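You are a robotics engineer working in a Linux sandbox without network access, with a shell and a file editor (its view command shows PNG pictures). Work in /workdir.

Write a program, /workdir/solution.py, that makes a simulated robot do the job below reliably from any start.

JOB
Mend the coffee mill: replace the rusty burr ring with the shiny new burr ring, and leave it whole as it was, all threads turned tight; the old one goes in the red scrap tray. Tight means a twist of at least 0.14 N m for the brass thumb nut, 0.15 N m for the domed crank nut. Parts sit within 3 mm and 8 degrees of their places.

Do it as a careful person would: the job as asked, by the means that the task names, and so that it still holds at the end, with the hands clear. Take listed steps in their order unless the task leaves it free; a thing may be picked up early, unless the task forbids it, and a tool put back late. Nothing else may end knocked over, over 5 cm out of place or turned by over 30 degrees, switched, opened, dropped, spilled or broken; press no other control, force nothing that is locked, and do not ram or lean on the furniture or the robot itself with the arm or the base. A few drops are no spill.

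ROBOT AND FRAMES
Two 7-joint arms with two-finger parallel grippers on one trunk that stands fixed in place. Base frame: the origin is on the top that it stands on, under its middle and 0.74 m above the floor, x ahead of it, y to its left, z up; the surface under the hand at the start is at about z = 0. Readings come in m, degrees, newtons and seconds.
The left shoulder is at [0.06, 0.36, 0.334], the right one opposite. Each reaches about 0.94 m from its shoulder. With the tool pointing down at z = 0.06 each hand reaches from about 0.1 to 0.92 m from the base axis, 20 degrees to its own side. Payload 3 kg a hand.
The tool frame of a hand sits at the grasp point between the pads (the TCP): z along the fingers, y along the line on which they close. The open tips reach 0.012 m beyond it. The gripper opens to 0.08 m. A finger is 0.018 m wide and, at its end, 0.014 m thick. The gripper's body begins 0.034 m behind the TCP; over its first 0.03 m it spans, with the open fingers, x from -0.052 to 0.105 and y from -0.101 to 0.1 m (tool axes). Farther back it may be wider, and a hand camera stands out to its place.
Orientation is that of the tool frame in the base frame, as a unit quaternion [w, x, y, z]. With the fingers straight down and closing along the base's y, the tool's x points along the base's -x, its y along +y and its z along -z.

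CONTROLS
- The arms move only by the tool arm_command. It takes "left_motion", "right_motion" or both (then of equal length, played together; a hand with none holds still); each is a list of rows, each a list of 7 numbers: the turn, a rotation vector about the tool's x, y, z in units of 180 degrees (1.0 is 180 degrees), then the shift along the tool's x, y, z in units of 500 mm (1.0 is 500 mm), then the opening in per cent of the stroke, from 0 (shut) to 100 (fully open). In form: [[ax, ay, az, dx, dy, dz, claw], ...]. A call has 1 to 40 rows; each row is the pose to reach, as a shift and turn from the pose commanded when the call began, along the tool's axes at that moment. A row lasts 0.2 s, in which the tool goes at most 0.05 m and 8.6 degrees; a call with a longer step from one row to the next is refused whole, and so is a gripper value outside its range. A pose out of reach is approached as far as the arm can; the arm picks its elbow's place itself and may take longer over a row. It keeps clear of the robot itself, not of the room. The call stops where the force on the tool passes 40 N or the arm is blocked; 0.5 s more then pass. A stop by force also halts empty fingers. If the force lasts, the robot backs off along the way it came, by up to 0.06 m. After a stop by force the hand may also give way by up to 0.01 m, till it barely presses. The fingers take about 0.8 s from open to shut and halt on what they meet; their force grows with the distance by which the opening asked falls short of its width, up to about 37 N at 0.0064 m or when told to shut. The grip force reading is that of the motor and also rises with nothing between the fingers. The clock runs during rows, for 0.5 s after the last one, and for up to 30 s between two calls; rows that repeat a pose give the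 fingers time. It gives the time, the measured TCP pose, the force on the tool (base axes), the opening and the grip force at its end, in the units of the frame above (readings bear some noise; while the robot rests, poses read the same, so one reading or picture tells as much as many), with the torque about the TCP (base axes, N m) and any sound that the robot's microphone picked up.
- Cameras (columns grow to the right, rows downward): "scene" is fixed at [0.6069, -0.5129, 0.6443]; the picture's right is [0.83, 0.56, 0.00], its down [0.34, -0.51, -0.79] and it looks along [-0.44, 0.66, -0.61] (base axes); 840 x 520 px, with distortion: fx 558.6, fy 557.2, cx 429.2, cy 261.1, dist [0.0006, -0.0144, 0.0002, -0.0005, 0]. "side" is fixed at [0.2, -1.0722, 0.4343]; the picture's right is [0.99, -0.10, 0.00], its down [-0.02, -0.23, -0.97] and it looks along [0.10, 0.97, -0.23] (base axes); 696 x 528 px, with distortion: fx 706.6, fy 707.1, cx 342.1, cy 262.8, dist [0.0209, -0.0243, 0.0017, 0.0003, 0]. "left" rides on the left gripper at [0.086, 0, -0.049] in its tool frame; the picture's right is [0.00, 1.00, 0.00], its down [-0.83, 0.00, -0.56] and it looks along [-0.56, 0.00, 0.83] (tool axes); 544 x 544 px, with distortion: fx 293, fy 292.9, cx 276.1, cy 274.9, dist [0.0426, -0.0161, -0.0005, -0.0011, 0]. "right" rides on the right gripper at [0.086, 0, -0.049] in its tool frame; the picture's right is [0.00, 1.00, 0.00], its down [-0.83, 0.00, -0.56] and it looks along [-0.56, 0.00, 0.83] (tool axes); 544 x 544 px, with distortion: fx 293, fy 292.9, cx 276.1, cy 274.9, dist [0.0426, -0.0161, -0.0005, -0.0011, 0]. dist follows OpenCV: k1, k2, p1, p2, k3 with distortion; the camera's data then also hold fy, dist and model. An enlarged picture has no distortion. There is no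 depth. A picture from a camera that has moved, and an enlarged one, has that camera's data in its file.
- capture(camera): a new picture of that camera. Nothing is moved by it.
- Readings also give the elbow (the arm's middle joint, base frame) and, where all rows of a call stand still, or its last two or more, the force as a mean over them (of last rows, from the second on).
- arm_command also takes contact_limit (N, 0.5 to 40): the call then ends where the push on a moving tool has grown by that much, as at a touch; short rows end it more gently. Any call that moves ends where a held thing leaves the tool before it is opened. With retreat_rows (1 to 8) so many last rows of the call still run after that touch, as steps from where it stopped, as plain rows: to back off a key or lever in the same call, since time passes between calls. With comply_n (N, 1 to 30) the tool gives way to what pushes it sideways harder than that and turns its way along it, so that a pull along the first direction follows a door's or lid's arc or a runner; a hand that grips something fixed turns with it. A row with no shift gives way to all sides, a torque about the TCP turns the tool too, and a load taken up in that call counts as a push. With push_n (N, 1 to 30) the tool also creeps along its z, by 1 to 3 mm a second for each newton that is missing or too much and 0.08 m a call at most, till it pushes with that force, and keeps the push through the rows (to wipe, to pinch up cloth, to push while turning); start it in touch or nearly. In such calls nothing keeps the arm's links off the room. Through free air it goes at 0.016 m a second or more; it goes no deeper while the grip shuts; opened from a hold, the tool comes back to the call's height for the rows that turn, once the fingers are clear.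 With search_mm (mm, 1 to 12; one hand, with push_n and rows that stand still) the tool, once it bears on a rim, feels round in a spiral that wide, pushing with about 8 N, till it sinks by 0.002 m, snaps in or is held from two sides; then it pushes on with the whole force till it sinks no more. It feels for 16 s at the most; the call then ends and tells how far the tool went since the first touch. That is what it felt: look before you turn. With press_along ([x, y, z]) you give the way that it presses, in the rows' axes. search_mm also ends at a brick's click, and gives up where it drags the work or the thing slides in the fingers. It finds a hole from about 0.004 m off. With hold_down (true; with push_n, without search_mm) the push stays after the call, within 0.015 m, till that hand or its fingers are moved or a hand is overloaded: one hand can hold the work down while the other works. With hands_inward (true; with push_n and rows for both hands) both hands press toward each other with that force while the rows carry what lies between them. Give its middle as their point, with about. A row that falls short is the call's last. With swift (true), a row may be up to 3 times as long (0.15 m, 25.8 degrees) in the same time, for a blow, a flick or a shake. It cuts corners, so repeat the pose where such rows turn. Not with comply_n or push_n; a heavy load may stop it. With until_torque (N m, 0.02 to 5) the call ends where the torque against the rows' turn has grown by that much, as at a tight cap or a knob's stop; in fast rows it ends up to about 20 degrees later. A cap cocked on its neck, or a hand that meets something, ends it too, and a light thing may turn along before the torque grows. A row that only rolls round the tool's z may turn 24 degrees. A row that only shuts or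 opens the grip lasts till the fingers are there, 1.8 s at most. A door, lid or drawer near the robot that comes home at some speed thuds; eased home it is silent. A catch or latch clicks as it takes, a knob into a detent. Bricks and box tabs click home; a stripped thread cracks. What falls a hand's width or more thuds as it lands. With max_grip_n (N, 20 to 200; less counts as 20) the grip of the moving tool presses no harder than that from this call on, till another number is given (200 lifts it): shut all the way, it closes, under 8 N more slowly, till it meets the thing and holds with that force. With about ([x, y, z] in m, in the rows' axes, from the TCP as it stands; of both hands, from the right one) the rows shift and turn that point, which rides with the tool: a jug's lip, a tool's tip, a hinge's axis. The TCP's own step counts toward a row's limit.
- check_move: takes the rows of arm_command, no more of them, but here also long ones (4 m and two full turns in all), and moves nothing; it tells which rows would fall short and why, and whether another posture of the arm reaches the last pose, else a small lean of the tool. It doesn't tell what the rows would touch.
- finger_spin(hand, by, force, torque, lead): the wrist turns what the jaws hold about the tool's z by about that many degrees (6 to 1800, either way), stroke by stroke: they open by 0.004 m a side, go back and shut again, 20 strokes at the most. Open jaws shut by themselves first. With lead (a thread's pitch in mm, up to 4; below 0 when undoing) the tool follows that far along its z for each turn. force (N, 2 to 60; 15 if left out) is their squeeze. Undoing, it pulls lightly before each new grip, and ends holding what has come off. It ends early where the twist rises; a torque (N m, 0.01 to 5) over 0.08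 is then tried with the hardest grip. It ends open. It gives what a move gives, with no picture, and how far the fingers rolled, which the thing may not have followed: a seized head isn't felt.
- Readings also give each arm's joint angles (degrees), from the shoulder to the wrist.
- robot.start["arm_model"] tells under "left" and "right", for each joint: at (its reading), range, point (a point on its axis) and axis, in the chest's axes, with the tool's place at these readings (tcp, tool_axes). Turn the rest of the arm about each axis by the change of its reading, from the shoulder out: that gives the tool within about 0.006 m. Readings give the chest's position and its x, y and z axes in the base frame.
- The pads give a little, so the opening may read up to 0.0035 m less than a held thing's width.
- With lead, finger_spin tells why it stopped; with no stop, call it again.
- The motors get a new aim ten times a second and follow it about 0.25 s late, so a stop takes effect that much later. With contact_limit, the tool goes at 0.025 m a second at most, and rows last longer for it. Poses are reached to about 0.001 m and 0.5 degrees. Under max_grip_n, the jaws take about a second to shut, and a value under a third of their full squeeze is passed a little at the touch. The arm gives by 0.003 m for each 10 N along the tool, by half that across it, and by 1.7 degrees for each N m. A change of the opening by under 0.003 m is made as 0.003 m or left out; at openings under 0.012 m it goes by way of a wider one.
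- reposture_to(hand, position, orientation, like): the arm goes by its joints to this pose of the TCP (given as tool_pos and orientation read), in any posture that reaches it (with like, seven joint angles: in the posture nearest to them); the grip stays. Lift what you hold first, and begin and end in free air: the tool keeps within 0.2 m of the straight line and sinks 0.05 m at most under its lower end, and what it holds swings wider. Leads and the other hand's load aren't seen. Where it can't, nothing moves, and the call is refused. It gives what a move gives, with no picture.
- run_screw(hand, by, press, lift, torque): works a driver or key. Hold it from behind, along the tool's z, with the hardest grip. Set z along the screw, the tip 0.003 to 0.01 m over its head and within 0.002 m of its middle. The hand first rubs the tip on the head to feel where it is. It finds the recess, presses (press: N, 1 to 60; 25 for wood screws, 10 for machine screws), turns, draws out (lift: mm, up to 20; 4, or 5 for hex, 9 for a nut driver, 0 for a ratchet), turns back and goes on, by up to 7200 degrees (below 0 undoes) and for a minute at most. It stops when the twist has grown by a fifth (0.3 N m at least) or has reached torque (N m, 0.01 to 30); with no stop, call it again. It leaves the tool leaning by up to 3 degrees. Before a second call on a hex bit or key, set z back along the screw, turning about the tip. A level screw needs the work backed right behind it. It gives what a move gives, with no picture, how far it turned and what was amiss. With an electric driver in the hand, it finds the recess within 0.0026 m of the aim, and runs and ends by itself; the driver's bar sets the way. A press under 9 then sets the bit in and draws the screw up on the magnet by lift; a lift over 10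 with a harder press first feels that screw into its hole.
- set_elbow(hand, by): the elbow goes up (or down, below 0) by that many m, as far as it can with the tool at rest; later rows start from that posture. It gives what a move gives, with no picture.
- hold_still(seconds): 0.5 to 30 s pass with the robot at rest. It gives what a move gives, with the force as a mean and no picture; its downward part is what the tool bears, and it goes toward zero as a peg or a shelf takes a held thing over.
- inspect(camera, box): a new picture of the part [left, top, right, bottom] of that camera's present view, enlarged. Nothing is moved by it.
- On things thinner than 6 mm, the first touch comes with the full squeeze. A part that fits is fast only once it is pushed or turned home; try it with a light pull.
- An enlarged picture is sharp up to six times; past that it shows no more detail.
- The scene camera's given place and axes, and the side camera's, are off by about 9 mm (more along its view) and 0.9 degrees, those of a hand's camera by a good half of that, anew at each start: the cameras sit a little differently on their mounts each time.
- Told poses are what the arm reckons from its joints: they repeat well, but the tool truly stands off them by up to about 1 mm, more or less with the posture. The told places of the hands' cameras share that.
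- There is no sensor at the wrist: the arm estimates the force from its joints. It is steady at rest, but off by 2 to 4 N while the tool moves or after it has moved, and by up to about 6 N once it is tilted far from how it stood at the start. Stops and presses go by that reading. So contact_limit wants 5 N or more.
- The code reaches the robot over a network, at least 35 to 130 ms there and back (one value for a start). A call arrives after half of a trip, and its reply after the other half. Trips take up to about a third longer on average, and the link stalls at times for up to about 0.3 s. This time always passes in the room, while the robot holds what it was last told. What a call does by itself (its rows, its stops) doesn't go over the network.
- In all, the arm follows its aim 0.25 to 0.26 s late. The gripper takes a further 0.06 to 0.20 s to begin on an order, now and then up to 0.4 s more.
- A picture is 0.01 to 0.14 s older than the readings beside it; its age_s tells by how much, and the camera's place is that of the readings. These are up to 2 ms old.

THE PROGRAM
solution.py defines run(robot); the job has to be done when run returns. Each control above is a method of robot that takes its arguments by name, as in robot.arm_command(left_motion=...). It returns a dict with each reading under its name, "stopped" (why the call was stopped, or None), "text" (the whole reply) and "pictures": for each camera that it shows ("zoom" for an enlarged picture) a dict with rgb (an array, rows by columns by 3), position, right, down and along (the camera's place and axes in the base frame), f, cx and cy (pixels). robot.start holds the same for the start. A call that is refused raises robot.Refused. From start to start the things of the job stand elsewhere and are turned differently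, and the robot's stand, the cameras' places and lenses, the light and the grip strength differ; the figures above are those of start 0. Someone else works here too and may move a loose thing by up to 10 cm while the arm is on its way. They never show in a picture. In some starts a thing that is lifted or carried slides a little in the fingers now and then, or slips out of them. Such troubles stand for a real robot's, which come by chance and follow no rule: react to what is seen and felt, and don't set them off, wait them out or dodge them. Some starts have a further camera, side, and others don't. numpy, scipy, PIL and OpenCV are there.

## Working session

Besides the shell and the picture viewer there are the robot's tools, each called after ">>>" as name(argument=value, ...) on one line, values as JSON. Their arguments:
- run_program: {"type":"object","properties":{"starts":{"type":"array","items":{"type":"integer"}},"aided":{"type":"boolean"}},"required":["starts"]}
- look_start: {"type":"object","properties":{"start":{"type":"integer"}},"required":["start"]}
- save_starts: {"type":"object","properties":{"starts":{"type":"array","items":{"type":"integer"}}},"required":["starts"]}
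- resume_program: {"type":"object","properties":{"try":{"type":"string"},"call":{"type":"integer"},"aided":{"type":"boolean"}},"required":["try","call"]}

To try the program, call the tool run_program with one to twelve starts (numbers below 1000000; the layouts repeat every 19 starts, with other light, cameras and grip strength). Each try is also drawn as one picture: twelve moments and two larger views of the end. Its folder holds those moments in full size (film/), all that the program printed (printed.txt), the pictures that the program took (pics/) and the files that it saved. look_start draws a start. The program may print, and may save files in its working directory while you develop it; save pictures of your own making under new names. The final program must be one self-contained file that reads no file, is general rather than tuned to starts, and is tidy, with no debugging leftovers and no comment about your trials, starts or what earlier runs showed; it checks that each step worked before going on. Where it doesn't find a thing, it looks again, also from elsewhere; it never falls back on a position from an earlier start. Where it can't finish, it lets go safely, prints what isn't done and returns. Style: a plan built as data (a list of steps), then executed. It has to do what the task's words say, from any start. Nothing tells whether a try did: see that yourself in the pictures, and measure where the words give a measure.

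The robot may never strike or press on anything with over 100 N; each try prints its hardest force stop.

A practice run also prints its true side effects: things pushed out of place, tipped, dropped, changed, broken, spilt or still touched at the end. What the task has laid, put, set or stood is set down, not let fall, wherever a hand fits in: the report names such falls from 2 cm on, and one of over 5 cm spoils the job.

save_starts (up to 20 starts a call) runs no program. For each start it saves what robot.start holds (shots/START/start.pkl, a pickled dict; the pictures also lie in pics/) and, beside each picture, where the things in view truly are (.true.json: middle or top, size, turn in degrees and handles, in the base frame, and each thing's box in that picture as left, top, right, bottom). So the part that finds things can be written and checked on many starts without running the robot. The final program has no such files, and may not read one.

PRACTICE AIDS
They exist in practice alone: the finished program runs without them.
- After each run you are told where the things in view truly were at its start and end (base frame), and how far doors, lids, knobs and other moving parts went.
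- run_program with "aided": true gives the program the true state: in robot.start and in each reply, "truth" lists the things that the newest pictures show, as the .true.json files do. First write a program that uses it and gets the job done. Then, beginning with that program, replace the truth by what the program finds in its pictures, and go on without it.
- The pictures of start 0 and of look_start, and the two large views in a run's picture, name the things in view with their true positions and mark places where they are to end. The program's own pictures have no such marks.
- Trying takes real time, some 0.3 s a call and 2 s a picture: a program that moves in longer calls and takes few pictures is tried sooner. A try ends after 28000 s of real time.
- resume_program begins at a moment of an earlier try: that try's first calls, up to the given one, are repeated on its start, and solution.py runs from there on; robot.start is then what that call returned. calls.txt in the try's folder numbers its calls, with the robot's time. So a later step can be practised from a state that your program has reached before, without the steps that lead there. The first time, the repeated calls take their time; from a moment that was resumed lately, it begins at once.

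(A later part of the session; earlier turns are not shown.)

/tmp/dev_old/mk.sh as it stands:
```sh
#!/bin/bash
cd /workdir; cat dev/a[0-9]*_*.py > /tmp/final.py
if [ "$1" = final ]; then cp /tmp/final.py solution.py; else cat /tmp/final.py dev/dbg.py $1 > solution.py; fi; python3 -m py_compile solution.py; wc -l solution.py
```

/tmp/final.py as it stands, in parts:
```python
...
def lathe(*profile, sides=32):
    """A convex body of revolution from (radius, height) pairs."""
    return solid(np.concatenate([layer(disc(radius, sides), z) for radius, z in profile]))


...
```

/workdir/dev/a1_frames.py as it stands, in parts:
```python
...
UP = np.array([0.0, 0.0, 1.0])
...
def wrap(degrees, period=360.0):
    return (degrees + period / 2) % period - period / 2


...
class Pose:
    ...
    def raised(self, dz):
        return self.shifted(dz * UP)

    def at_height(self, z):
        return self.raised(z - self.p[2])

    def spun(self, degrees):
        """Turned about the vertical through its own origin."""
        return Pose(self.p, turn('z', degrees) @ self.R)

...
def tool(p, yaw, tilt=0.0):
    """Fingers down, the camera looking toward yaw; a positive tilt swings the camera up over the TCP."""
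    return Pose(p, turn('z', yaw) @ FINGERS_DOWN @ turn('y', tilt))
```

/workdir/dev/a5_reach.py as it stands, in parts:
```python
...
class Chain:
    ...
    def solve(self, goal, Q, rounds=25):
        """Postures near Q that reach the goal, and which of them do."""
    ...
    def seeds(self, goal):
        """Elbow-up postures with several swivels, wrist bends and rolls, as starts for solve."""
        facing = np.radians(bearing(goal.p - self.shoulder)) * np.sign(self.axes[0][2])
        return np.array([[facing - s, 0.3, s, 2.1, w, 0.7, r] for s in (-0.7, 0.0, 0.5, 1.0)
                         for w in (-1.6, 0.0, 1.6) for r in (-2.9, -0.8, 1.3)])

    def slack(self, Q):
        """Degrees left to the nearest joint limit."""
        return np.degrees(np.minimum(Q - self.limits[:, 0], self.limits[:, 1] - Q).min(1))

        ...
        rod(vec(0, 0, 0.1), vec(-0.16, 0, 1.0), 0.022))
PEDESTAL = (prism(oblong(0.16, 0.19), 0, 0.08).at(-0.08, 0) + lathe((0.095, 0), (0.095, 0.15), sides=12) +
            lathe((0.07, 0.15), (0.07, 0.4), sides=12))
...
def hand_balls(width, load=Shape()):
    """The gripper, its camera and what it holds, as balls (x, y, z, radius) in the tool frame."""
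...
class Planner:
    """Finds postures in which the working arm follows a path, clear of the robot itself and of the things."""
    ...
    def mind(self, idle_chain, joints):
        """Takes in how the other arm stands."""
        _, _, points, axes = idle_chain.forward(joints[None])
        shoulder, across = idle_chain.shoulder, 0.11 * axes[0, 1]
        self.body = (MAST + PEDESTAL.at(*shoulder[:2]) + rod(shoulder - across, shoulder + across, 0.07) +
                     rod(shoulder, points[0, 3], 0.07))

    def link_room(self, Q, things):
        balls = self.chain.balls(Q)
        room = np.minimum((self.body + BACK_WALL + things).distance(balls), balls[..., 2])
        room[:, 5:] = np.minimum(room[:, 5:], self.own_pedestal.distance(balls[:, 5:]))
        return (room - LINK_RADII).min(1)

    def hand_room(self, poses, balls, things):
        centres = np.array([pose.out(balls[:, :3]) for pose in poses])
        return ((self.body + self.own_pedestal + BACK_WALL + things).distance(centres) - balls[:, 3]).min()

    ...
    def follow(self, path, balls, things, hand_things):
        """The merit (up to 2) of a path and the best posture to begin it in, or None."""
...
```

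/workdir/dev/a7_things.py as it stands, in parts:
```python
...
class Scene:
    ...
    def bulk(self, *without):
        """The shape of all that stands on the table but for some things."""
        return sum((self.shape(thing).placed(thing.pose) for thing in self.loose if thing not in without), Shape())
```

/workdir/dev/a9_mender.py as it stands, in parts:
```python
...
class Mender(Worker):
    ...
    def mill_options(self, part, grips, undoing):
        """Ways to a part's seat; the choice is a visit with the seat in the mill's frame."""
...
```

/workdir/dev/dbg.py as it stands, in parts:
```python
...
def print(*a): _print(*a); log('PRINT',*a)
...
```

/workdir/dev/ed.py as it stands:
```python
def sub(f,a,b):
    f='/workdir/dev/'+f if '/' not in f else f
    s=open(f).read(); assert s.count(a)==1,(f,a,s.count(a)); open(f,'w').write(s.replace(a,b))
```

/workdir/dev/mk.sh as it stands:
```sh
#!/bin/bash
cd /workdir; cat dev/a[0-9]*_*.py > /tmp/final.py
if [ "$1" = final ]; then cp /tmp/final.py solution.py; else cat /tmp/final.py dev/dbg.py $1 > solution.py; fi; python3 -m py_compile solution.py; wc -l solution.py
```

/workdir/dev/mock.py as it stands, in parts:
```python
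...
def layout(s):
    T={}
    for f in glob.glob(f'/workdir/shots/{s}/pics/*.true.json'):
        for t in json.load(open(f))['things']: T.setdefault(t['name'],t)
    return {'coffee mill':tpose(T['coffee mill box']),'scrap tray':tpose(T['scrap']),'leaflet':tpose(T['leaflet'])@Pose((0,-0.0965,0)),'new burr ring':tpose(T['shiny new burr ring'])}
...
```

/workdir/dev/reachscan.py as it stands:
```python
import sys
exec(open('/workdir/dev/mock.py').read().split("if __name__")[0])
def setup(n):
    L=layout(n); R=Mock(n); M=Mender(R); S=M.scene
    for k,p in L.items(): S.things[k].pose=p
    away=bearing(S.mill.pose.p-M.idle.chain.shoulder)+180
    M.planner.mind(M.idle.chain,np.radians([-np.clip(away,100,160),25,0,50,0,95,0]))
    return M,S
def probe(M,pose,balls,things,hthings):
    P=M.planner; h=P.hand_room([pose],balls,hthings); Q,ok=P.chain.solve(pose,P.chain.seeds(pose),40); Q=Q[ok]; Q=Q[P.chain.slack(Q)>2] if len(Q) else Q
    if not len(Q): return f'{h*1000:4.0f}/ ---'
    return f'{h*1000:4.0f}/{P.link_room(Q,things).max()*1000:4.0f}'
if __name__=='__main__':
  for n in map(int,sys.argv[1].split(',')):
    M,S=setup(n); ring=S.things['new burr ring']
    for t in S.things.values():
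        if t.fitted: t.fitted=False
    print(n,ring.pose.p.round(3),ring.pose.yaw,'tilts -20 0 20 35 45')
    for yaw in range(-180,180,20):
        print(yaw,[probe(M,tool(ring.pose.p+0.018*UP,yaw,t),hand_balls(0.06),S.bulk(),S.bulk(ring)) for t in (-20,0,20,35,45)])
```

```bash
cd /workdir; cat > /tmp/t3.py <<'EOF'
exec(open('/workdir/dev/reachscan.py').read().split("if __name__=='__main__':\n  for")[0])
M,S=setup(11); P=M.planner
for t in S.things.values():
    if t.fitted and 'rusty' not in t.name: t.fitted=False
ring=S.things['rusty burr ring']
b=hand_balls(0.036)
for d,path,v in M.mill_options(ring,ring.kind.grips[:1],True):
    r=P.follow(path,b,S.bulk(),S.bulk(S.mill))
    print(round(wrap(path[-1].yaw+180)),r and (round(r[0],2),np.degrees(r[1]).round()),[(round(p.p[2],2),probe(M,p,b,S.bulk(),S.bulk(S.mill))) for p in path])
    for z in (0.106,0.15,0.2,0.21,0.22,0.24,0.26):
        pose=path[2].at_height(z); Q,ok=P.chain.solve(pose,P.chain.seeds(pose),60); Q=Q[ok]
        if len(Q): i=P.chain.slack(Q).argmax(); print('   ',z,len(Q),np.degrees(Q[i]).round(),P.chain.slack(Q).max().round(),(P.link_room(Q,S.bulk())*1000).max().round())
        else: print('   ',z,'none')
EOF
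python3 /tmp/t3.py
```

```text
-133 None [(np.float64(0.26), '  11/  35'), (np.float64(0.21), '   9/  16'), (np.float64(0.11), '  -2/  23'), (np.float64(0.11), '  -2/  23'), (np.float64(0.21), '   9/  16'), (np.float64(0.26), '  11/  35')]
    0.106 35 [  59.   43.   16.   98. -101.   25.  -69.] 56.0 23.0
    0.15 34 [ 51.  40.  26. 101. -98.  29. -75.] 59.0 13.0
    0.2 27 [ 46.  35.  31. 103. -92.  30. -82.] 63.0 15.0
    0.21 27 [ 45.  34.  32. 103. -91.  30. -84.] 63.0 15.0
    0.22 27 [ 44.  34.  33. 103. -90.  31. -85.] 64.0 19.0
    0.24 24 [ 43.  32.  35. 103. -87.  31. -88.] 64.0 29.0
    0.26 24 [ 41.  31.  38. 104. -84.  32. -91.] 65.0 33.0
47 None [(np.float64(0.26), '  56/ ---'), (np.float64(0.21), '  75/ ---'), (np.float64(0.11), '  82/ ---'), (np.float64(0.11), '  82/ ---'), (np.float64(0.21), '  75/ ---'), (np.float64(0.26), '  56/ ---')]
    0.106 none
    0.15 none
    0.2 none
    0.21 none
    0.22 none
    0.24 none
    0.26 none
```

```bash
cd /workdir; python3 - <<'EOF'
exec(open('/workdir/dev/ed.py').read())
sub('a5_reach.py',"lathe((0.095, 0), (0.095, 0.15), sides=12) +","lathe((0.095, 0), (0.09, 0.06), (0.07, 0.15), sides=12) +")
EOF
python3 /tmp/t3.py | head -1; cat > /tmp/t4.py <<'EOF'
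exec(open('/workdir/dev/reachscan.py').read().split("if __name__=='__main__':\n  for")[0])
M,S=setup(14); P=M.planner
for t in S.things.values():
    if t.fitted: t.fitted=False
ring=S.things['new burr ring']; b=hand_balls(0.06)
for spin,grip in product(ring.kind.spins,ring.kind.grips):
    down=ring.pose.spun(spin)@grip.hold
    h=P.hand_room([down],b,S.bulk(ring))
    if h<0: continue
    print('yaw',round(wrap(down.yaw+180)),'tilt',round(180-down.tilt),spin,[probe(M,down.raised(z),b,S.bulk(),S.bulk(ring)) for z in (0,0.03,0.06,0.1,0.15,0.2,0.24)])
    for z in (0,0.06,0.15):
        pose=down.raised(z); Q,ok=P.chain.solve(pose,P.chain.seeds(pose),60); Q=Q[ok]
        if len(Q):
            m=np.minimum(P.chain.slack(Q)/15,1)+np.minimum(P.link_room(Q,S.bulk())/0.025,1); i=m.argmax(); print('      ',z,len(Q),np.degrees(Q[i]).round(),P.chain.slack(Q)[i].round(),(P.link_room(Q,S.bulk())*1000)[i].round())
EOF
python3 /tmp/t4.py
```

```text
-133 (np.float64(1.22), array([ 72.,  26.,   0., 104., -66.,  19., -97.])) [(np.float64(0.26), '  11/  35'), (np.float64(0.21), '   9/  16'), (np.float64(0.11), '   9/  23'), (np.float64(0.11), '   9/  23'), (np.float64(0.21), '   9/  16'), (np.float64(0.26), '  11/  35')]
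yaw -47 tilt 45 0 ['   6/  34', '   6/ ---', '  16/ ---', '  44/  34', '  45/ ---', '  45/ ---', '  45/  34']
       0 17 [ 15.  27.  51. 168. 131.  30. -25.] 6.0 34.0
       0.06 3 [ 154.  -54. -125.  164. -164.    3. -127.] 0.0 34.0
       0.15 6 [ 133.  -37.  -99.  173. -134.  -12. -144.] 1.0 34.0
yaw -47 tilt 35 0 ['   5/  47', '  10/  47', '  11/ ---', '  33/  47', '  38/ ---', '  43/  47', '  47/  48']
       0 18 [ 33.  23.  45. 165. 143.  24. -23.] 9.0 47.0
       0.06 4 [141.  -7. -50. 173. 129.  23.   9.] 1.0 46.0
       0.15 5 [ 137.  -31.  -75.  165. -164.  -12.  -87.] 0.0 47.0
yaw 58 tilt 22 0 ['  19/  61', '  19/  57', '  19/  74', '  27/ ---', '  33/  56', '  32/  -2', '  32/ ---']
       0 20 [  2. -39. 133. 159. 152.  12. -67.] 12.0 61.0
       0.06 7 [ 20. -28. 117. 166. 133.   4. -51.] 8.0 59.0
       0.15 7 [121. -11.   6. 166. 129. -25. -63.] 8.0 51.0
yaw 88 tilt 0 0 ['   4/  31', '   4/  38', '  20/  -1', '  37/   1', '  42/ ---', '  47/ ---', '  51/  41']
       0 22 [  93.   20.  -14.  160. -105.   -5.   96.] 14.0 31.0
       0.06 8 [ 32. -18.  87. 174.  68.  19. -37.] 0.0 41.0
yaw 88 tilt 22 0 ['  27/  49', '  27/  49', '  39/  20', '  44/  49', '  63/  34', '  65/  52', '  65/ ---']
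       0 17 [   4.  -36.  126.  165.  153.   26. -103.] 9.0 49.0
       0.06 6 [  17.  -14.   99.  166.  158.    8. -128.] 6.0 20.0
       0.15 8 [ 107.  -18.    7.  166.  149.  -14. -125.] 8.0 24.0
yaw 133 tilt 0 180 ['   5/  31', '   5/  38', '   8/ ---', '  33/ ---', '  34/ ---', '  39/ ---', '  43/  40']
       0 16 [  87.   19.   -9.  161. -102.   -3.   47.] 13.0 31.0
       0.06 1 [ 33. -17.  86. 174.  67.  18. -81.] 0.0 41.0
yaw 133 tilt 22 180 ['  10/  39', '  13/  60', '  15/  41', '  38/  64', '  59/  59', '  65/ ---', '  69/ ---']
       0 18 [  14.   37.   47.  159. -157.   11.   79.] 7.0 39.0
       0.06 15 [ 129.   -3.  -26.  170.  124.   11. -152.] 4.0 27.0
       0.15 4 [  81.  -11.  -15.  166. -132.  -23.   69.] 8.0 59.0
yaw -122 tilt 20 180 ['   1/  53', '   9/  63', '  17/  60', '  27/  27', '  31/  50', '  31/ ---', '  31/ ---']
       0 16 [  69.   15.   20.  164. -135.   21.  -15.] 10.0 26.0
       0.06 20 [   4.  -11.   89.  165. -134.    1.   -9.] 9.0 23.0
       0.15 9 [111. -10.  13. 163. 138. -24. 104.] 9.0 27.0
yaw -122 tilt 35 180 ['  18/  50', '  23/  43', '  23/  31', '  27/  30', '  45/  50', '  41/  43', '  41/ ---']
       0 16 [ 147.   18.  -36.  166. -138.   27.   14.] 8.0 25.0
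       0.06 12 [  27.  -17.   81.  170. -132.   15.    4.] 4.0 31.0
       0.15 11 [ 56. -29.  79. 166. 152. -13. 106.] 8.0 50.0
yaw -92 tilt 35 180 ['   6/ ---', '  30/ ---', '  36/ ---', '  40/ ---', '  46/ ---', '  51/   3', '  55/  19']
       0.15 9 [ 82. -30.  35. 173. 164.  -1.  46.] 0.0 3.0
```

View /workdir/shots/14/pics/000_scene.png

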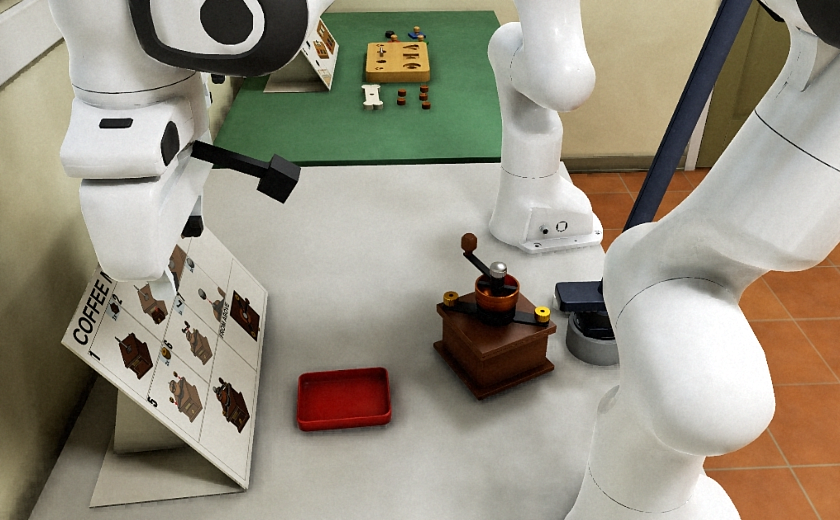

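```bash
cd /workdir; cat > /tmp/t4.py <<'EOF'
exec(open('/workdir/dev/reachscan.py').read().split("if __name__=='__main__':\n  for")[0])
M,S=setup(14); P=M.planner
for t in S.things.values():
    if t.fitted: t.fitted=False
ring=S.things['new burr ring']; b=hand_balls(0.06)
rng=np.random.default_rng(0)
for yaw in range(-180,180,15):
  row=[]
  for tilt in (-22,0,20,35,50,65):
    down=tool(ring.pose.p+0.017*UP,yaw,tilt)
    h=P.hand_room([down],b,S.bulk(ring))
    if h<0: row.append('      .      '); continue
    res=[]
    for z in (0,0.04):
        pose=down.raised(z); seeds=np.r_[P.chain.seeds(pose),rng.uniform(P.chain.limits[:,0],P.chain.limits[:,1],(60,7))]
        Q,ok=P.chain.solve(pose,seeds,60); Q=Q[ok]
        if len(Q):
            sl=np.where(P.link_room(Q,S.bulk())>0.005,P.chain.slack(Q),0); res.append(sl.max())
        else: res.append(-1)
    row.append(f'{h*1000:4.0f}|{res[0]:3.0f},{res[1]:3.0f} ')
  print(f'{yaw:5}',*row)
EOF
python3 /tmp/t4.py
```

```text
 -180       .             .             .             .             .             .      
 -165       .             .             .             .             .             .      
 -150       .             .             .             .          1| 10,  9     9| 15, 10 
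 -135       .             .             .         13|  9,  8    17| 10,  9    17|  0,  5 
 -120       .             .             .         17|  9,  3    24|  7,  5    16|  0,  0 
 -105       .             .             .          8|  6,  2    32|  0,  0    24|  0,  0 
  -90       .             .             .          6| -1, -1    32|  0, -1    19|  0,  0 
  -75       .             .             .          7| -1, -1    26|  0, -1     6|  0,  0 
  -60       .             .             .          9|  6,  3    21|  0,  0     2|  0,  0 
  -45       .             .             .          4| 10,  5    11| 14, 11     7| 12,  4 
  -30       .             .          5|  9,  7     2| 14, 13        .             .      
  -15       .             .             .          3| 11,  7        .             .      
    0       .             .             .             .             .             .      
   15       .             .             .             .             .             .      
   30       .             .             .             .             .             .      
   45    2| 17, 12        .             .             .             .             .      
   60   22| 12, 10     2| 19, 13        .             .             .             .      
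   75   29| 10,  9    10| 13,  8        .             .             .             .      
   90   27|  8,  5     4| 14,  4        .             .             .             .      
  105   22|  8,  7     2| 13,  4        .             .             .             .      
  120   13| 10, 10     4| 15,  4        .             .             .             .      
  135    9| 11,  9     2| 15,  4        .             .             .             .      
  150    6| 11, 15        .             .             .             .             .      
  165       .             .             .             .             .             .      
```

```bash
cd /workdir; cat > /tmp/t5.py <<'EOF'
exec(open('/workdir/dev/reachscan.py').read().split("if __name__=='__main__':\n  for")[0])
for n in (33,19,24,43): print(n,{k:(v.p[:2].round(3).tolist(),round(v.yaw)) for k,v in layout(n).items()})
for n in (14,4):
 M,S=setup(n); P=Planner(M.idle.chain); P.mind(M.arm.chain,np.radians([-140,25,0,50,0,95,0]))
 for t in S.things.values():
    if t.fitted: t.fitted=False
 ring=S.things['new burr ring']; b=hand_balls(0.06)
 rng=np.random.default_rng(0)
 for yaw in range(-180,180,15):
  row=[]
  for tilt in (-22,0,20,35,50,65):
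    down=tool(ring.pose.p+0.017*UP,yaw,tilt)
    h=P.hand_room([down],b,S.bulk(ring))
    if h<0: row.append('      .          '); continue
    res=[]
    for z in (0,0.1,0.24):
        pose=down.raised(z); seeds=P.chain.seeds(pose)
        Q,ok=P.chain.solve(pose,seeds,60); Q=Q[ok]
        if len(Q):
            sl=np.where(P.link_room(Q,S.bulk())>0.015,P.chain.slack(Q),0); res.append(sl.max())
        else: res.append(-1)
    row.append(f'{h*1000:4.0f}|{res[0]:3.0f},{res[1]:3.0f},{res[2]:3.0f} ')
  if any('|' in r for r in row): print(f'{yaw:5}',*row)
EOF
python3 /tmp/t5.py
```

```text
33 {'coffee mill': ([0.171, 0.028], -64), 'scrap tray': ([0.394, 0.112], 4), 'leaflet': ([0.524, 0.05], -85), 'new burr ring': ([0.031, -0.101], -47)}
19 {'coffee mill': ([0.241, 0.198], -144), 'scrap tray': ([0.283, -0.126], -125), 'leaflet': ([0.496, 0.274], -70), 'new burr ring': ([0.106, 0.119], -4)}
24 {'coffee mill': ([0.13, 0.101], -24), 'scrap tray': ([0.32, 0.031], -3), 'leaflet': ([0.506, 0.339], -102), 'new burr ring': ([0.306, 0.22], -110)}
43 {'coffee mill': ([0.13, 0.101], -24), 'scrap tray': ([0.32, 0.031], -3), 'leaflet': ([0.506, 0.339], -102), 'new burr ring': ([0.306, 0.22], -110)}
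 -150       .                 .                 .                 .              1| 40,  0,  0     9| 39, 46, 43 
 -135       .                 .                 .             13| 56, 54, 57    17| 51, 62, 63    17|  0, 53, 57 
 -120       .                 .                 .             17|  0,  0,  0    24| 19,  0,  0    16|  0,  0,  0 
 -105       .                 .                 .              8|  0,  0,  0    32|  0,  0,  0    24|  0,  0,  0 
  -90       .                 .                 .              6|  0,  0,  0    32|  0,  0,  0    19|  0,  0,  0 
  -75       .                 .                 .              7|  0,  0,  0    26|  0,  0,  0     6|  0,  0,  0 
  -60       .                 .                 .              9| 56,  0, 57    21|  0,  0,  0     2|  0,  0,  0 
  -45       .                 .                 .              4| 53, 50, 53    11| 58, 60, 61     7| 49, 61, 69 
  -30       .                 .              5| 40, 37, 42     2| 49, 45, 49        .                 .          
  -15       .                 .                 .              3| 45, 41, 42        .                 .          
   45    2| 35, 30, 23        .                 .                 .                 .                 .          
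   60   22| 45, 40, 33     2| 39, 33, 27        .                 .                 .                 .          
   75   29|  0,  0,  0    10| 39, 33, 35        .                 .                 .                 .          
   90   27|  0,  0, 52     4| 39, 33, 34        .                 .                 .                 .          
  105   22|  0,  0, 50     2| 39, 32, 34        .                 .                 .                 .          
  120   13| 47,  0, 48     4| 39, 34, 37        .                 .                 .                 .          
  135    9| 45, 42, 45     2| 38, 34, 36        .                 .                 .                 .          
  150    6| 41, 38, 42        .                 .                 .                 .                 .          
 -180   12| 45, 40, 42     6| 43, 39, 40     0| 45, 40, 41        .                 .                 .          
 -165    8| 43, 37, 39     3| 43, 38, 40     1| 47, 43, 44        .                 .                 .          
 -150       .              5| 43, 38, 39     6|  0,  0, 48     9| 56,  0,  0    12|  7,  0, 62     3|  0, 58, 61 
 -135       .                 .             10|  0,  0, 51    25|  0,  0,  0    11|  0,  0,  0        .          
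 -120       .              1| 43, 38, 39    20|  0,  0, 53    38|  0,  0,  0    25|  0,  0,  0     4|  0,  0,  0 
 -105    1| 25, 31, 25    20| 43, 37, 39    32|  0,  0, 55    46|  0,  0,  0    33|  0,  0,  0    13|  0,  0,  0 
  -90   16|  0, 32, 24     0| 43, 37, 39    22| 54,  0, 55    46|  0,  0,  0    14|  0,  0,  0        .          
  -75       .                 .             21| 53,  0, 55    35|  0,  0,  0     2|  0,  0,  0        .          
  -60       .                 .             26| 51, 49, 54    29| 60, 61, 65     5|  0,  0,  0        .          
  -45       .                 .              7| 50, 47, 52    18| 60, 58, 61    16| 53, 65, 71     4| 43, 56, 68 
  -30    6|  0, 13, 30     7| 38, 36, 39        .              1| 57, 53, 56     6| 56, 63, 64    11| 47, 60, 70 
  -15       .             23| 35, 35, 39        .                 .                 .                 .          
    0    0|  0,  0,  0     6| 22, 34, 39    15| 43, 39, 41        .                 .                 .          
   15       .              3| 10, 22, 29     7| 42, 36, 38     4| 44, 39, 39        .                 .          
   30    6|  0,  0,  0     8| 11,  7, 13        .                 .                 .                 .          
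   45   19|  0,  0,  6     9| 26, 19,  5     3| 12,  8, 26        .                 .                 .          
   60   22|  0,  0, 29    22| 41, 33, 22     1| 19, 30, 14        .                 .                 .          
   75   11|  0,  0, 39    28| 43, 38, 35    13| 25, 30, 26        .                 .                 .          
   90   18| 51,  0, 50    33| 43, 38, 39    19| 33, 31, 25        .                 .                 .          
  105   28| 54,  0, 57    28| 43, 38, 42        .                 .                 .                 .          
  120   27| 53, 51, 55     9| 43, 39, 42        .                 .                 .                 .          
  135    9| 50, 49, 52        .              3|  0, 33, 30        .                 .                 .          
  150       .              7| 43, 39, 40     3| 41, 35, 33        .                 .                 .          
  165       .             23| 43, 39, 40        .                 .                 .                 .          
```

```bash
cd /workdir; dev/mk.sh
```

```text
1506 solution.py
```

>>> run_program(starts=[11,13,18,16], aided=true)

```text
start 11: the program ran to its end; ended at 662 s after 402 calls; force stops 0; side effects: cm nut1 is still touched; picture: runs/037_start11/film.png
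truly, at the start (base frame, m): coffee mill box middle [0.272, 0.345, 0.087], turned -133.0 degrees; grounds drawer middle [0.26, 0.356, 0.031], turned -133.0 degrees; shiny new burr ring middle [0.381, 0.139, 0.011], turned 0.0 degrees; copper hopper middle [0.272, 0.345, 0.118], turned -88.0 degrees; mill crank middle [0.244, 0.315, 0.166], turned -133.0 degrees; brass thumb nut middle [0.274, 0.277, 0.103], turned -133.0 degrees; brass thumb nut middle [0.269, 0.413, 0.103], turned -133.0 degrees; domed crank nut middle [0.272, 0.345, 0.171], turned -133.0 degrees; rusty burr ring middle [0.272, 0.345, 0.093], turned -133.0 degrees; scrap top [0.168, 0.023, 0.004], turned -121.0 degrees; leaflet middle [0.562, 0.236, 0.133], turned -94.0 degrees
truly, at the end (base frame, m): coffee mill box middle [0.27, 0.343, 0.087], turned -132.0 degrees; grounds drawer middle [0.259, 0.354, 0.031], turned -132.0 degrees; shiny new burr ring middle [0.381, 0.139, 0.011], turned 0.0 degrees; copper hopper middle [0.271, 0.344, 0.118], turned -87.0 degrees; mill crank middle [0.496, -0.32, 0.019], turned 60.0 degrees; brass thumb nut middle [0.256, 0.111, 0.008], turned 132.0 degrees; brass thumb nut middle [0.434, 0.147, 0.443], turned 84.0 degrees; domed crank nut middle [0.328, -0.02, 0.01], turned 172.0 degrees; rusty burr ring middle [0.271, 0.343, 0.093], turned -132.0 degrees; scrap top [0.168, 0.023, 0.004], turned -121.0 degrees; leaflet middle [0.562, 0.236, 0.133], turned -94.0 degrees
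take off the second thumb nut: something is in the way under the second thumb nut
take off the second thumb nut: something is in the way under the second thumb nut
take off the second thumb nut: something is in the way under the second thumb nut
take off the second thumb nut: something is in the way under the second thumb nut
take off the second thumb nut: something is in the way under the second thumb nut
Not done: take off the second thumb nut; take off the hopper; scrap the rusty burr ring; fit the new burr ring; fit the hopper; screw on the first thumb nut; screw on the second thumb nut; fit the crank; screw on the domed nut; check on the rusty burr ring

start 13: the program ran to its end; ended at 1146 s after 544 calls; force stops 0; side effects: none; picture: runs/037_start13/film.png
truly, at the start (base frame, m): coffee mill box middle [0.19, 0.123, 0.087], turned -107.0 degrees; grounds drawer middle [0.174, 0.128, 0.031], turned -107.0 degrees; shiny new burr ring middle [0.175, -0.058, 0.011], turned 72.0 degrees; copper hopper middle [0.19, 0.123, 0.118], turned -62.0 degrees; mill crank middle [0.178, 0.084, 0.166], turned -107.0 degrees; brass thumb nut middle [0.221, 0.063, 0.103], turned -107.0 degrees; brass thumb nut middle [0.158, 0.183, 0.103], turned -107.0 degrees; domed crank nut middle [0.19, 0.123, 0.171], turned -107.0 degrees; rusty burr ring middle [0.19, 0.123, 0.093], turned -107.0 degrees; scrap top [0.35, -0.092, 0.004], turned 180.0 degrees; leaflet middle [0.574, 0.111, 0.133], turned -83.0 degrees; red scrap tray middle [0.35, -0.092, 0.011], turned 180.0 degrees
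truly, at the end (base frame, m): coffee mill box middle [0.188, 0.124, 0.087], turned -105.0 degrees; grounds drawer middle [0.174, 0.128, 0.031], turned -106.0 degrees; shiny new burr ring middle [0.187, 0.123, 0.093], turned -105.0 degrees; copper hopper middle [0.188, 0.124, 0.118], turned -61.0 degrees; mill crank middle [0.171, 0.087, 0.165], turned -115.0 degrees; brass thumb nut middle [0.222, 0.065, 0.103], turned -174.0 degrees; brass thumb nut middle [0.154, 0.183, 0.103], turned -151.0 degrees; domed crank nut middle [0.188, 0.124, 0.17], turned 165.0 degrees; rusty burr ring middle [0.347, -0.091, 0.015], turned -90.0 degrees; scrap top [0.35, -0.092, 0.004], turned 180.0 degrees
The mill is mended.

start 18: the program ran to its end; ended at 1145 s after 565 calls; force stops 0; side effects: none; picture: runs/037_start18/film.png
truly, at the start (base frame, m): coffee mill box middle [0.225, 0.08, 0.087], turned -120.0 degrees; grounds drawer middle [0.211, 0.088, 0.031], turned -120.0 degrees; shiny new burr ring middle [0.059, 0.176, 0.011], turned -91.0 degrees; copper hopper middle [0.225, 0.08, 0.118], turned -75.0 degrees; mill crank middle [0.204, 0.045, 0.166], turned -120.0 degrees; brass thumb nut middle [0.242, 0.014, 0.103], turned -120.0 degrees; brass thumb nut middle [0.208, 0.146, 0.103], turned -120.0 degrees; domed crank nut middle [0.225, 0.08, 0.171], turned -120.0 degrees; rusty burr ring middle [0.225, 0.08, 0.093], turned -120.0 degrees; scrap top [0.377, -0.211, 0.004], turned -104.0 degrees; leaflet middle [0.587, 0.038, 0.133], turned -90.0 degrees; red scrap tray middle [0.377, -0.211, 0.011], turned -104.0 degrees
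truly, at the end (base frame, m): coffee mill box middle [0.224, 0.081, 0.087], turned -120.0 degrees; grounds drawer middle [0.211, 0.089, 0.031], turned -121.0 degrees; shiny new burr ring middle [0.224, 0.08, 0.093], turned 60.0 degrees; copper hopper middle [0.225, 0.081, 0.118], turned -76.0 degrees; mill crank middle [0.198, 0.05, 0.165], turned -130.0 degrees; brass thumb nut middle [0.242, 0.015, 0.103], turned 161.0 degrees; brass thumb nut middle [0.207, 0.146, 0.103], turned 162.0 degrees; domed crank nut middle [0.224, 0.081, 0.17], turned 143.0 degrees; rusty burr ring middle [0.378, -0.211, 0.015], turned -150.0 degrees; scrap top [0.377, -0.211, 0.004], turned -104.0 degrees
The mill is mended.

start 16: the program ran to its end; ended at 1153 s after 553 calls; force stops 0; side effects: none; picture: runs/037_start16/film.png
truly, at the start (base frame, m): coffee mill box middle [0.202, 0.122, 0.087], turned -97.0 degrees; grounds drawer middle [0.186, 0.124, 0.031], turned -97.0 degrees; shiny new burr ring middle [0.44, 0.043, 0.011], turned 176.0 degrees; copper hopper middle [0.202, 0.122, 0.118], turned -52.0 degrees; mill crank middle [0.197, 0.082, 0.166], turned -97.0 degrees; brass thumb nut middle [0.244, 0.068, 0.103], turned -97.0 degrees; brass thumb nut middle [0.161, 0.176, 0.103], turned -97.0 degrees; domed crank nut middle [0.202, 0.122, 0.171], turned -97.0 degrees; scrap top [0.374, -0.258, 0.004], turned 53.0 degrees; leaflet middle [0.613, 0.075, 0.133], turned -91.0 degrees; red scrap tray middle [0.374, -0.258, 0.011], turned 53.0 degrees
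truly, at the end (base frame, m): coffee mill box middle [0.203, 0.119, 0.087], turned -97.0 degrees; grounds drawer middle [0.187, 0.122, 0.031], turned -97.0 degrees; shiny new burr ring middle [0.203, 0.12, 0.093], turned -96.0 degrees; copper hopper middle [0.203, 0.12, 0.118], turned -52.0 degrees; mill crank middle [0.192, 0.081, 0.165], turned -106.0 degrees; brass thumb nut middle [0.246, 0.066, 0.103], turned -119.0 degrees; brass thumb nut middle [0.161, 0.173, 0.103], turned -155.0 degrees; domed crank nut middle [0.203, 0.119, 0.17], turned 167.0 degrees; rusty burr ring middle [0.385, -0.241, 0.015], turned -90.0 degrees; scrap top [0.374, -0.258, 0.004], turned 53.0 degrees
The mill is mended.
```

```bash
cd /workdir; grep -n "STEP lay_aside second" runs/037_start11/log.txt | head -2; awk '/STEP lay_aside second/{c++} c==1' runs/037_start11/log.txt | tail -42 | cut -c1-250
```

```text
219:STEP lay_aside second thumb nut call 150 t317.1
317:STEP lay_aside second thumb nut call 210 t461.3
        T thumb[([0.256, 0.111, 0.008], 132.0, 0), ([0.293, 0.039, 0.008], -177.0, 1)]
    #186 t440.5 arm9 p[0.2924, 0.0403, 0.0267] F[-2.0, 1.0, 0.6] Tz0.14 w0.0207 J[62, 24, -2, 140, -10, 18, -50] stopped in row 4 (right hand): the force on the tool changed by as much as was asked; the commanded pose now lies on the row's line, as f
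  =lower  err [ 0.4  0.2 11.9] F[-2.   1.   0.6] second thumb nut
PRINT take off the second thumb nut: something is in the way under the second thumb nut
  recover  
    #187 t441.3 arm1 p[0.2924, 0.0403, 0.0267] F[-1.8, 1.3, 0.4] Tz0.14 w0.0207 J[62, 24, -2, 140, -10, 18, -50]  
    #188 t443.1 arm6 p[0.2917, 0.0395, 0.0461] F[-1.5, 0.5, -1.1] Tz0.05 w0.0207 J[62, 21, -2, 142, -10, 20, -50]  
        T thumb[([0.256, 0.111, 0.008], 132.0, 0), ([0.292, 0.038, 0.027], -177.0, 1)]
    #189 t443.9 arm1 p[0.2915, 0.0403, 0.074] F[-0.5, 0.7, -0.7] Tz0.06 w0.0207 J[61, 16, -1, 142, -10, 24, -51]  
        T thumb[([0.256, 0.111, 0.008], 132.0, 0), ([0.292, 0.039, 0.055], -177.0, 1)]
    #190 t445.5 arm5 p[0.2915, 0.0395, 0.2596] F[-0.7, 0.1, 0.8] Tz0.01 w0.0207 J[59, -8, 2, 139, -5, 52, -56]  
        T thumb[([0.256, 0.111, 0.008], 132.0, 0), ([0.292, 0.038, 0.241], -177.0, 0)]
  find scrap tray 
  travel  merit 1.97 to (0.2259,0.0328,0.4600|-170.0,158.0) end (0.2259,0.0328,0.4600|-170.0,158.0) q[ 60. -15.  -1. 116.  16.  94.  48.]
    #191 t448.9 rep0 p[0.2262, 0.0324, 0.4605] F[-0.4, -0.9, 0.5] Tz-0.09 w0.0207 J[60, -15, -1, 116, 16, 95, 48]  
        T thumb[([0.256, 0.111, 0.008], 132.0, 0), ([0.22, 0.031, 0.443], 75.0, 17)]
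    #192 t449.7 arm1 p[0.2262, 0.0323, 0.4605] F[-0.3, -0.6, 0.4] Tz-0.04 w0.0207 J[60, -16, -1, 116, 16, 94, 48]  
        T thumb[([0.256, 0.111, 0.008], 132.0, 0), ([0.22, 0.031, 0.443], 74.0, 17)]
    #194 t450.6 arm1 p[0.2262, 0.0323, 0.4604] F[-0.3, -0.7, 0.3] Tz-0.04 w0.0207 J[60, -16, -1, 116, 16, 94, 48]  
  =best_match scrap tray (0.1669,0.0221,0.0000|59.6,0.0) ([195], 0.88) was (0.1668,0.0224,0.0000|59.6,0.0)
  find domed nut 
  travel  merit 1.96 to (0.3874,-0.0091,0.4600|-170.0,158.0) end (0.3874,-0.0091,0.4600|-170.0,158.0) q[ 39.  -2.   3. 101.  12. 101.  32.]
    #196 t452.3 rep0 p[0.388, -0.0092, 0.46] F[-0.6, -1.0, 0.4] Tz0.12 w0.0207 J[40, -2, 1, 101, 12, 100, 32]  
        T thumb[([0.256, 0.111, 0.008], 132.0, 0), ([0.382, -0.01, 0.442], 74.0, 18)]
    #197 t453.1 arm1 p[0.3878, -0.0091, 0.4603] F[-0.8, -1.1, 0.3] Tz0.11 w0.0207 J[40, -2, 1, 101, 12, 100, 32]  
        T thumb[([0.256, 0.111, 0.008], 132.0, 0), ([0.381, -0.01, 0.443], 74.0, 18)]
    #199 t454.0 arm1 p[0.3877, -0.0091, 0.4603] F[-0.8, -1.0, 0.3] Tz0.13 w0.0207 J[40, -2, 1, 101, 12, 100, 32]  
  =best_match domed nut (0.3273,-0.0206,0.0000|90.0,0.0) ([200], 0.56) was (0.3283,-0.0195,0.0000|90.0,0.0)
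  find first thumb nut 
  travel  merit 1.95 to (0.3156,0.1225,0.4600|-170.0,158.0) end (0.3156,0.1225,0.4600|-170.0,158.0) q[60.  7. -4. 90. 16. 99. 46.]
    #201 t455.8 rep0 p[0.316, 0.1227, 0.46] F[0.2, -1.2, 0.9] Tz-0.08 w0.0207 J[57, 7, -1, 90, 16, 99, 46]  
        T thumb[([0.256, 0.111, 0.008], 132.0, 0), ([0.31, 0.122, 0.442], 74.0, 18)]
    #202 t456.6 arm1 p[0.316, 0.1226, 0.4598] F[0.5, -1.0, 0.8] Tz-0.06 w0.0207 J[57, 7, -1, 90, 16, 99, 46]  
    #204 t457.5 arm1 p[0.3161, 0.1226, 0.4598] F[0.3, -1.2, 0.9] Tz-0.07 w0.0207 J[57, 7, -1, 90, 16, 99, 46]  
  =best_match first thumb nut (0.2553,0.1110,0.0000|90.0,0.0) ([205], 0.96) was (0.2566,0.1121,0.0000|90.0,0.0)
  find new burr ring 
  travel  merit 1.97 to (0.4384,0.1486,0.4600|-170.0,158.0) end (0.4384,0.1486,0.4600|-170.0,158.0) q[ 49.  31.  -1.  55.  15. 112.  41.]
    #206 t459.6 rep0 p[0.4381, 0.1489, 0.4599] F[0.6, -0.8, 0.4] Tz-0.06 w0.0207 J[50, 31, -3, 55, 16, 112, 41]  
        T thumb[([0.256, 0.111, 0.008], 132.0, 0), ([0.432, 0.148, 0.442], 74.0, 18)]
    #207 t460.4 arm1 p[0.4379, 0.149, 0.4602] F[0.8, -0.7, 0.4] Tz-0.04 w0.0207 J[50, 30, -3, 55, 16, 112, 41]  
    #209 t461.3 arm1 p[0.4379, 0.1489, 0.4602] F[0.8, -0.8, 0.3] Tz-0.07 w0.0207 J[50, 30, -3, 55, 16, 112, 41]  
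  =best_match new burr ring (0.3794,0.1382,0.0000|0.6,0.0) ([210], 0.67) was (0.3794,0.1382,0.0000|0.6,0.0)
```

```bash
cd /workdir; awk '/STEP lay_aside second/{c++} c==1' runs/037_start11/log.txt | grep -v "^        T" | sed -n '28,48p' | cut -c1-230; echo; grep -A0 "=lower" runs/037_start11/log.txt; grep "force on the tool changed" runs/037_start1[368]/log.txt | cut -c1-170
```

```text
    #176 t425.7 arm8 p[0.2659, 0.4108, 0.1304] F[-1.1, -0.2, -0.3] Tz-0.02 w0.0212 J[58, 71, 40, 44, -39, 74, -55]  
    #177 t428.1 arm9 p[0.2654, 0.411, 0.1998] F[-1.1, 0.0, -1.0] Tz-0.08 w0.0207 J[60, 67, 41, 40, -37, 81, -56]  
  park  
  travel  merit 1.81 to (0.2920,0.0399,0.2600|-60.0,180.0) end (0.2920,0.0399,0.0164|-60.0,180.0) q[ 61.  -9.  -1. 140.  -0.  49. -60.]
    #178 t429.6 arm3 p[0.2707, 0.3447, 0.2598] F[-0.6, -0.1, 0.0] Tz0.08 w0.0207 J[41, 49, 51, 72, -37, 75, -51]  
    #179 t432.4 rep0 p[0.2922, 0.0394, 0.2598] F[-1.7, 0.5, -0.8] Tz0.08 w0.0207 J[59, -9, 1, 140, 0, 49, -60]  
    #180 t433.2 arm1 p[0.2922, 0.0396, 0.26] F[-1.7, 0.5, -0.8] Tz0.07 w0.0207 J[59, -9, 1, 140, 0, 49, -60]  
  =check_load  second thumb nut  inside [-0.1 -0.   1.3][ 0.  -4.5 -0. ] seen [-0.7 -0.2  0.3][-0.1 -6.4 -0.1] ([182], 0.26)
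    #183 t435.2 arm5 p[0.2919, 0.0401, 0.0747] F[-0.6, -0.4, 0.7] Tz0.32 w0.0207 J[58, 16, 1, 142, -10, 24, -51]  
    #184 t437.8 arm10 p[0.2924, 0.0406, 0.0271] F[-1.8, 0.8, 0.7] Tz0.16 w0.0207 J[61, 24, -2, 141, -10, 17, -51]  
    #185 t439.1 arm9 p[0.2924, 0.0399, 0.0268] F[-1.8, 1.0, 0.2] Tz0.16 w0.0207 J[61, 24, -2, 141, -10, 17, -51] stopped in row 3 (right hand): the force on the tool changed by as much as was asked; the commanded pose now lies on 
    #186 t440.5 arm9 p[0.2924, 0.0403, 0.0267] F[-2.0, 1.0, 0.6] Tz0.14 w0.0207 J[62, 24, -2, 140, -10, 18, -50] stopped in row 4 (right hand): the force on the tool changed by as much as was asked; the commanded pose now lies on 
  =lower  err [ 0.4  0.2 11.9] F[-2.   1.   0.6] second thumb nut
PRINT take off the second thumb nut: something is in the way under the second thumb nut
  recover  
    #187 t441.3 arm1 p[0.2924, 0.0403, 0.0267] F[-1.8, 1.3, 0.4] Tz0.14 w0.0207 J[62, 24, -2, 140, -10, 18, -50]  
    #188 t443.1 arm6 p[0.2917, 0.0395, 0.0461] F[-1.5, 0.5, -1.1] Tz0.05 w0.0207 J[62, 21, -2, 142, -10, 20, -50]  
    #189 t443.9 arm1 p[0.2915, 0.0403, 0.074] F[-0.5, 0.7, -0.7] Tz0.06 w0.0207 J[61, 16, -1, 142, -10, 24, -51]  
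    #190 t445.5 arm5 p[0.2915, 0.0395, 0.2596] F[-0.7, 0.1, 0.8] Tz0.01 w0.0207 J[59, -8, 2, 139, -5, 52, -56]  
  find scrap tray 
  travel  merit 1.97 to (0.2259,0.0328,0.4600|-170.0,158.0) end (0.2259,0.0328,0.4600|-170.0,158.0) q[ 60. -15.  -1. 116.  16.  94.  48.]

  =lower  err [ 0.3  0.2 -0.4] F[-1.  -0.3  4.3] domed nut
--
  =lower  err [-0.3 -0.  -0.4] F[-0.8  1.   1.9] crank
--
  =lower  err [ 0.1  0.1 -0.4] F[-0.8 -0.1  2.9] first thumb nut
--
  =lower  err [ 0.4  0.2 11.9] F[-2.   1.   0.6] second thumb nut
--
  =lower  err [ 0.4  0.1 11.1] F[-2.2  1.1  1.1] second thumb nut
--
  =lower  err [ 0.2  0.2 12. ] F[-1.8 -0.5  1.1] second thumb nut
--
  =lower  err [ 0.4 -0.  11.1] F[-0.7 -0.3  0.7] second thumb nut
--
  =lower  err [0.5 0.2 9.9] F[-0.5 -1.3 -0.3] second thumb nut
--
  =lower  err [ 0.3  0.3 10.3] F[-1.7 -0.4  2. ] second thumb nut
--
  =lower  err [-0.   0.3 10. ] F[-0.6 -0.5  1.9] second thumb nut
runs/037_start13/log.txt:    #99 t184.8 arm9 p[0.4308, -0.4762, 0.0129] F[-0.6, -1.8, 0.4] Tz0.08 w0.0195 J[-17, 22, 0, 155, 2, 3, -19] stopped in row 9 (right hand): the
runs/037_start13/log.txt:    #137 t311.3 arm9 p[0.3639, 0.1006, 0.0135] F[-0.4, -0.1, 1.7] Tz0.05 w0.021 J[56, 34, 1, 124, -1, 21, -63] stopped in row 9 (right hand): the
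runs/037_start13/log.txt:    #320 t647.3 arm11 p[0.1877, 0.1244, 0.1632] F[-0.1, 1.3, -2.4] Tz-0.02 w0.0638 J[68, 8, 7, 137, -2, 35, 16] stopped in row 4 (right hand): th
runs/037_start13/log.txt:    #468 t994.0 arm20 p[0.1881, 0.1252, 0.1743] F[0.4, -0.8, 1.3] Tz0.01 w0.0195 J[68, 6, 7, 137, -1, 37, -179] stopped in row 14 (right hand): t
runs/037_start13/log.txt:    #469 t995.5 arm10 p[0.1881, 0.125, 0.174] F[-0.3, -1.0, 0.8] Tz0.06 w0.0195 J[68, 6, 7, 137, -1, 36, -179] stopped in row 5 (right hand): the
runs/037_start16/log.txt:    #72 t148.4 arm9 p[0.3402, -0.032, 0.0129] F[-1.0, 0.7, 1.8] Tz-0.01 w0.0228 J[48, 24, 1, 147, -3, 8, -38] stopped in row 9 (right hand): the 
runs/037_start16/log.txt:    #99 t184.7 arm9 p[0.3798, -0.1394, 0.0131] F[-1.9, -0.9, 1.0] Tz-0.1 w0.0196 J[32, 22, 3, 156, 4, 0, -29] stopped in row 8 (right hand): the 
runs/037_start16/log.txt:    #177 t438.9 arm9 p[0.5078, -0.2365, 0.0136] F[-1.1, 0.0, 1.7] Tz0.03 w0.0212 J[15, 27, 0, 141, -1, 12, -44] stopped in row 9 (right hand): th
runs/037_start16/log.txt:    #358 t688.0 arm9 p[0.2445, 0.0675, 0.1147] F[-1.0, 0.3, -0.9] Tz-0.11 w0.0209 J[69, 10, -2, 144, 1, 26, -111] stopped in row 9 (right hand): 
runs/037_start16/log.txt:    #468 t986.4 arm20 p[0.2026, 0.12, 0.186] F[-0.9, 0.1, -0.2] Tz-0.38 w0.0193 J[72, 5, 2, 136, 0, 39, -190] stopped in row 7 (right hand): the 
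runs/037_start16/log.txt:    #469 t989.1 arm16 p[0.2026, 0.1199, 0.1751] F[-2.0, 0.1, 0.1] Tz-0.02 w0.0193 J[72, 6, 2, 137, -1, 37, -190] stopped in row 10 (right hand): 
runs/037_start18/log.txt:    #72 t146.6 arm9 p[0.3516, -0.0318, 0.0134] F[-0.3, -0.9, 1.1] Tz0.22 w0.0229 J[47, 25, 1, 146, -2, 9, -70] stopped in row 9 (right hand): the
runs/037_start18/log.txt:    #99 t180.8 arm9 p[0.3604, 0.221, 0.013] F[-1.2, -1.3, 0.7] Tz0.16 w0.0194 J[50, 47, 13, 101, -14, 32, -50] stopped in row 9 (right hand): the
runs/037_start18/log.txt:    #177 t428.3 arm9 p[0.401, -0.0917, 0.0148] F[0.8, -1.7, -0.3] Tz0.11 w0.0209 J[37, 24, 1, 147, -3, 9, -20] stopped in row 9 (right hand): the
runs/037_start18/log.txt:    #365 t681.8 arm9 p[0.2416, 0.0152, 0.1219] F[0.4, -0.9, 0.4] Tz0.21 w0.0206 J[60, 3, 4, 153, 0, 24, -87] stopped in row 8 (right hand): the f
runs/037_start18/log.txt:    #421 t828.9 arm9 p[0.2099, 0.1457, 0.122] F[1.3, -1.5, -0.7] Tz0.18 w0.0209 J[69, 16, 5, 132, -2, 32, -76] stopped in row 5 (right hand): the
runs/037_start18/log.txt:    #422 t830.3 arm6 p[0.2098, 0.1459, 0.122] F[0.2, 0.1, 0.8] Tz0.19 w0.0209 J[69, 16, 5, 132, -3, 31, -76] stopped in row 4 (right hand): the f
runs/037_start18/log.txt:    #480 t983.4 arm20 p[0.2246, 0.0813, 0.1859] F[0.6, -1.1, 1.5] Tz0.27 w0.0194 J[72, 1, -2, 142, 0, 38, -170] stopped in row 7 (right hand): th
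runs/037_start18/log.txt:    #481 t984.8 arm16 p[0.2244, 0.0811, 0.1856] F[0.1, -1.5, 0.1] Tz0.21 w0.0194 J[72, 1, -2, 142, 0, 38, -170] stopped in row 4 (right hand): th
runs/037_start18/log.txt:    #528 t1039.0 arm9 p[0.2238, 0.0807, 0.1803] F[-2.0, -0.3, 0.0] Tz0.23 w0.0229 J[73, 1, -3, 143, 0, 36, -77] stopped in row 9 (right hand): th
```

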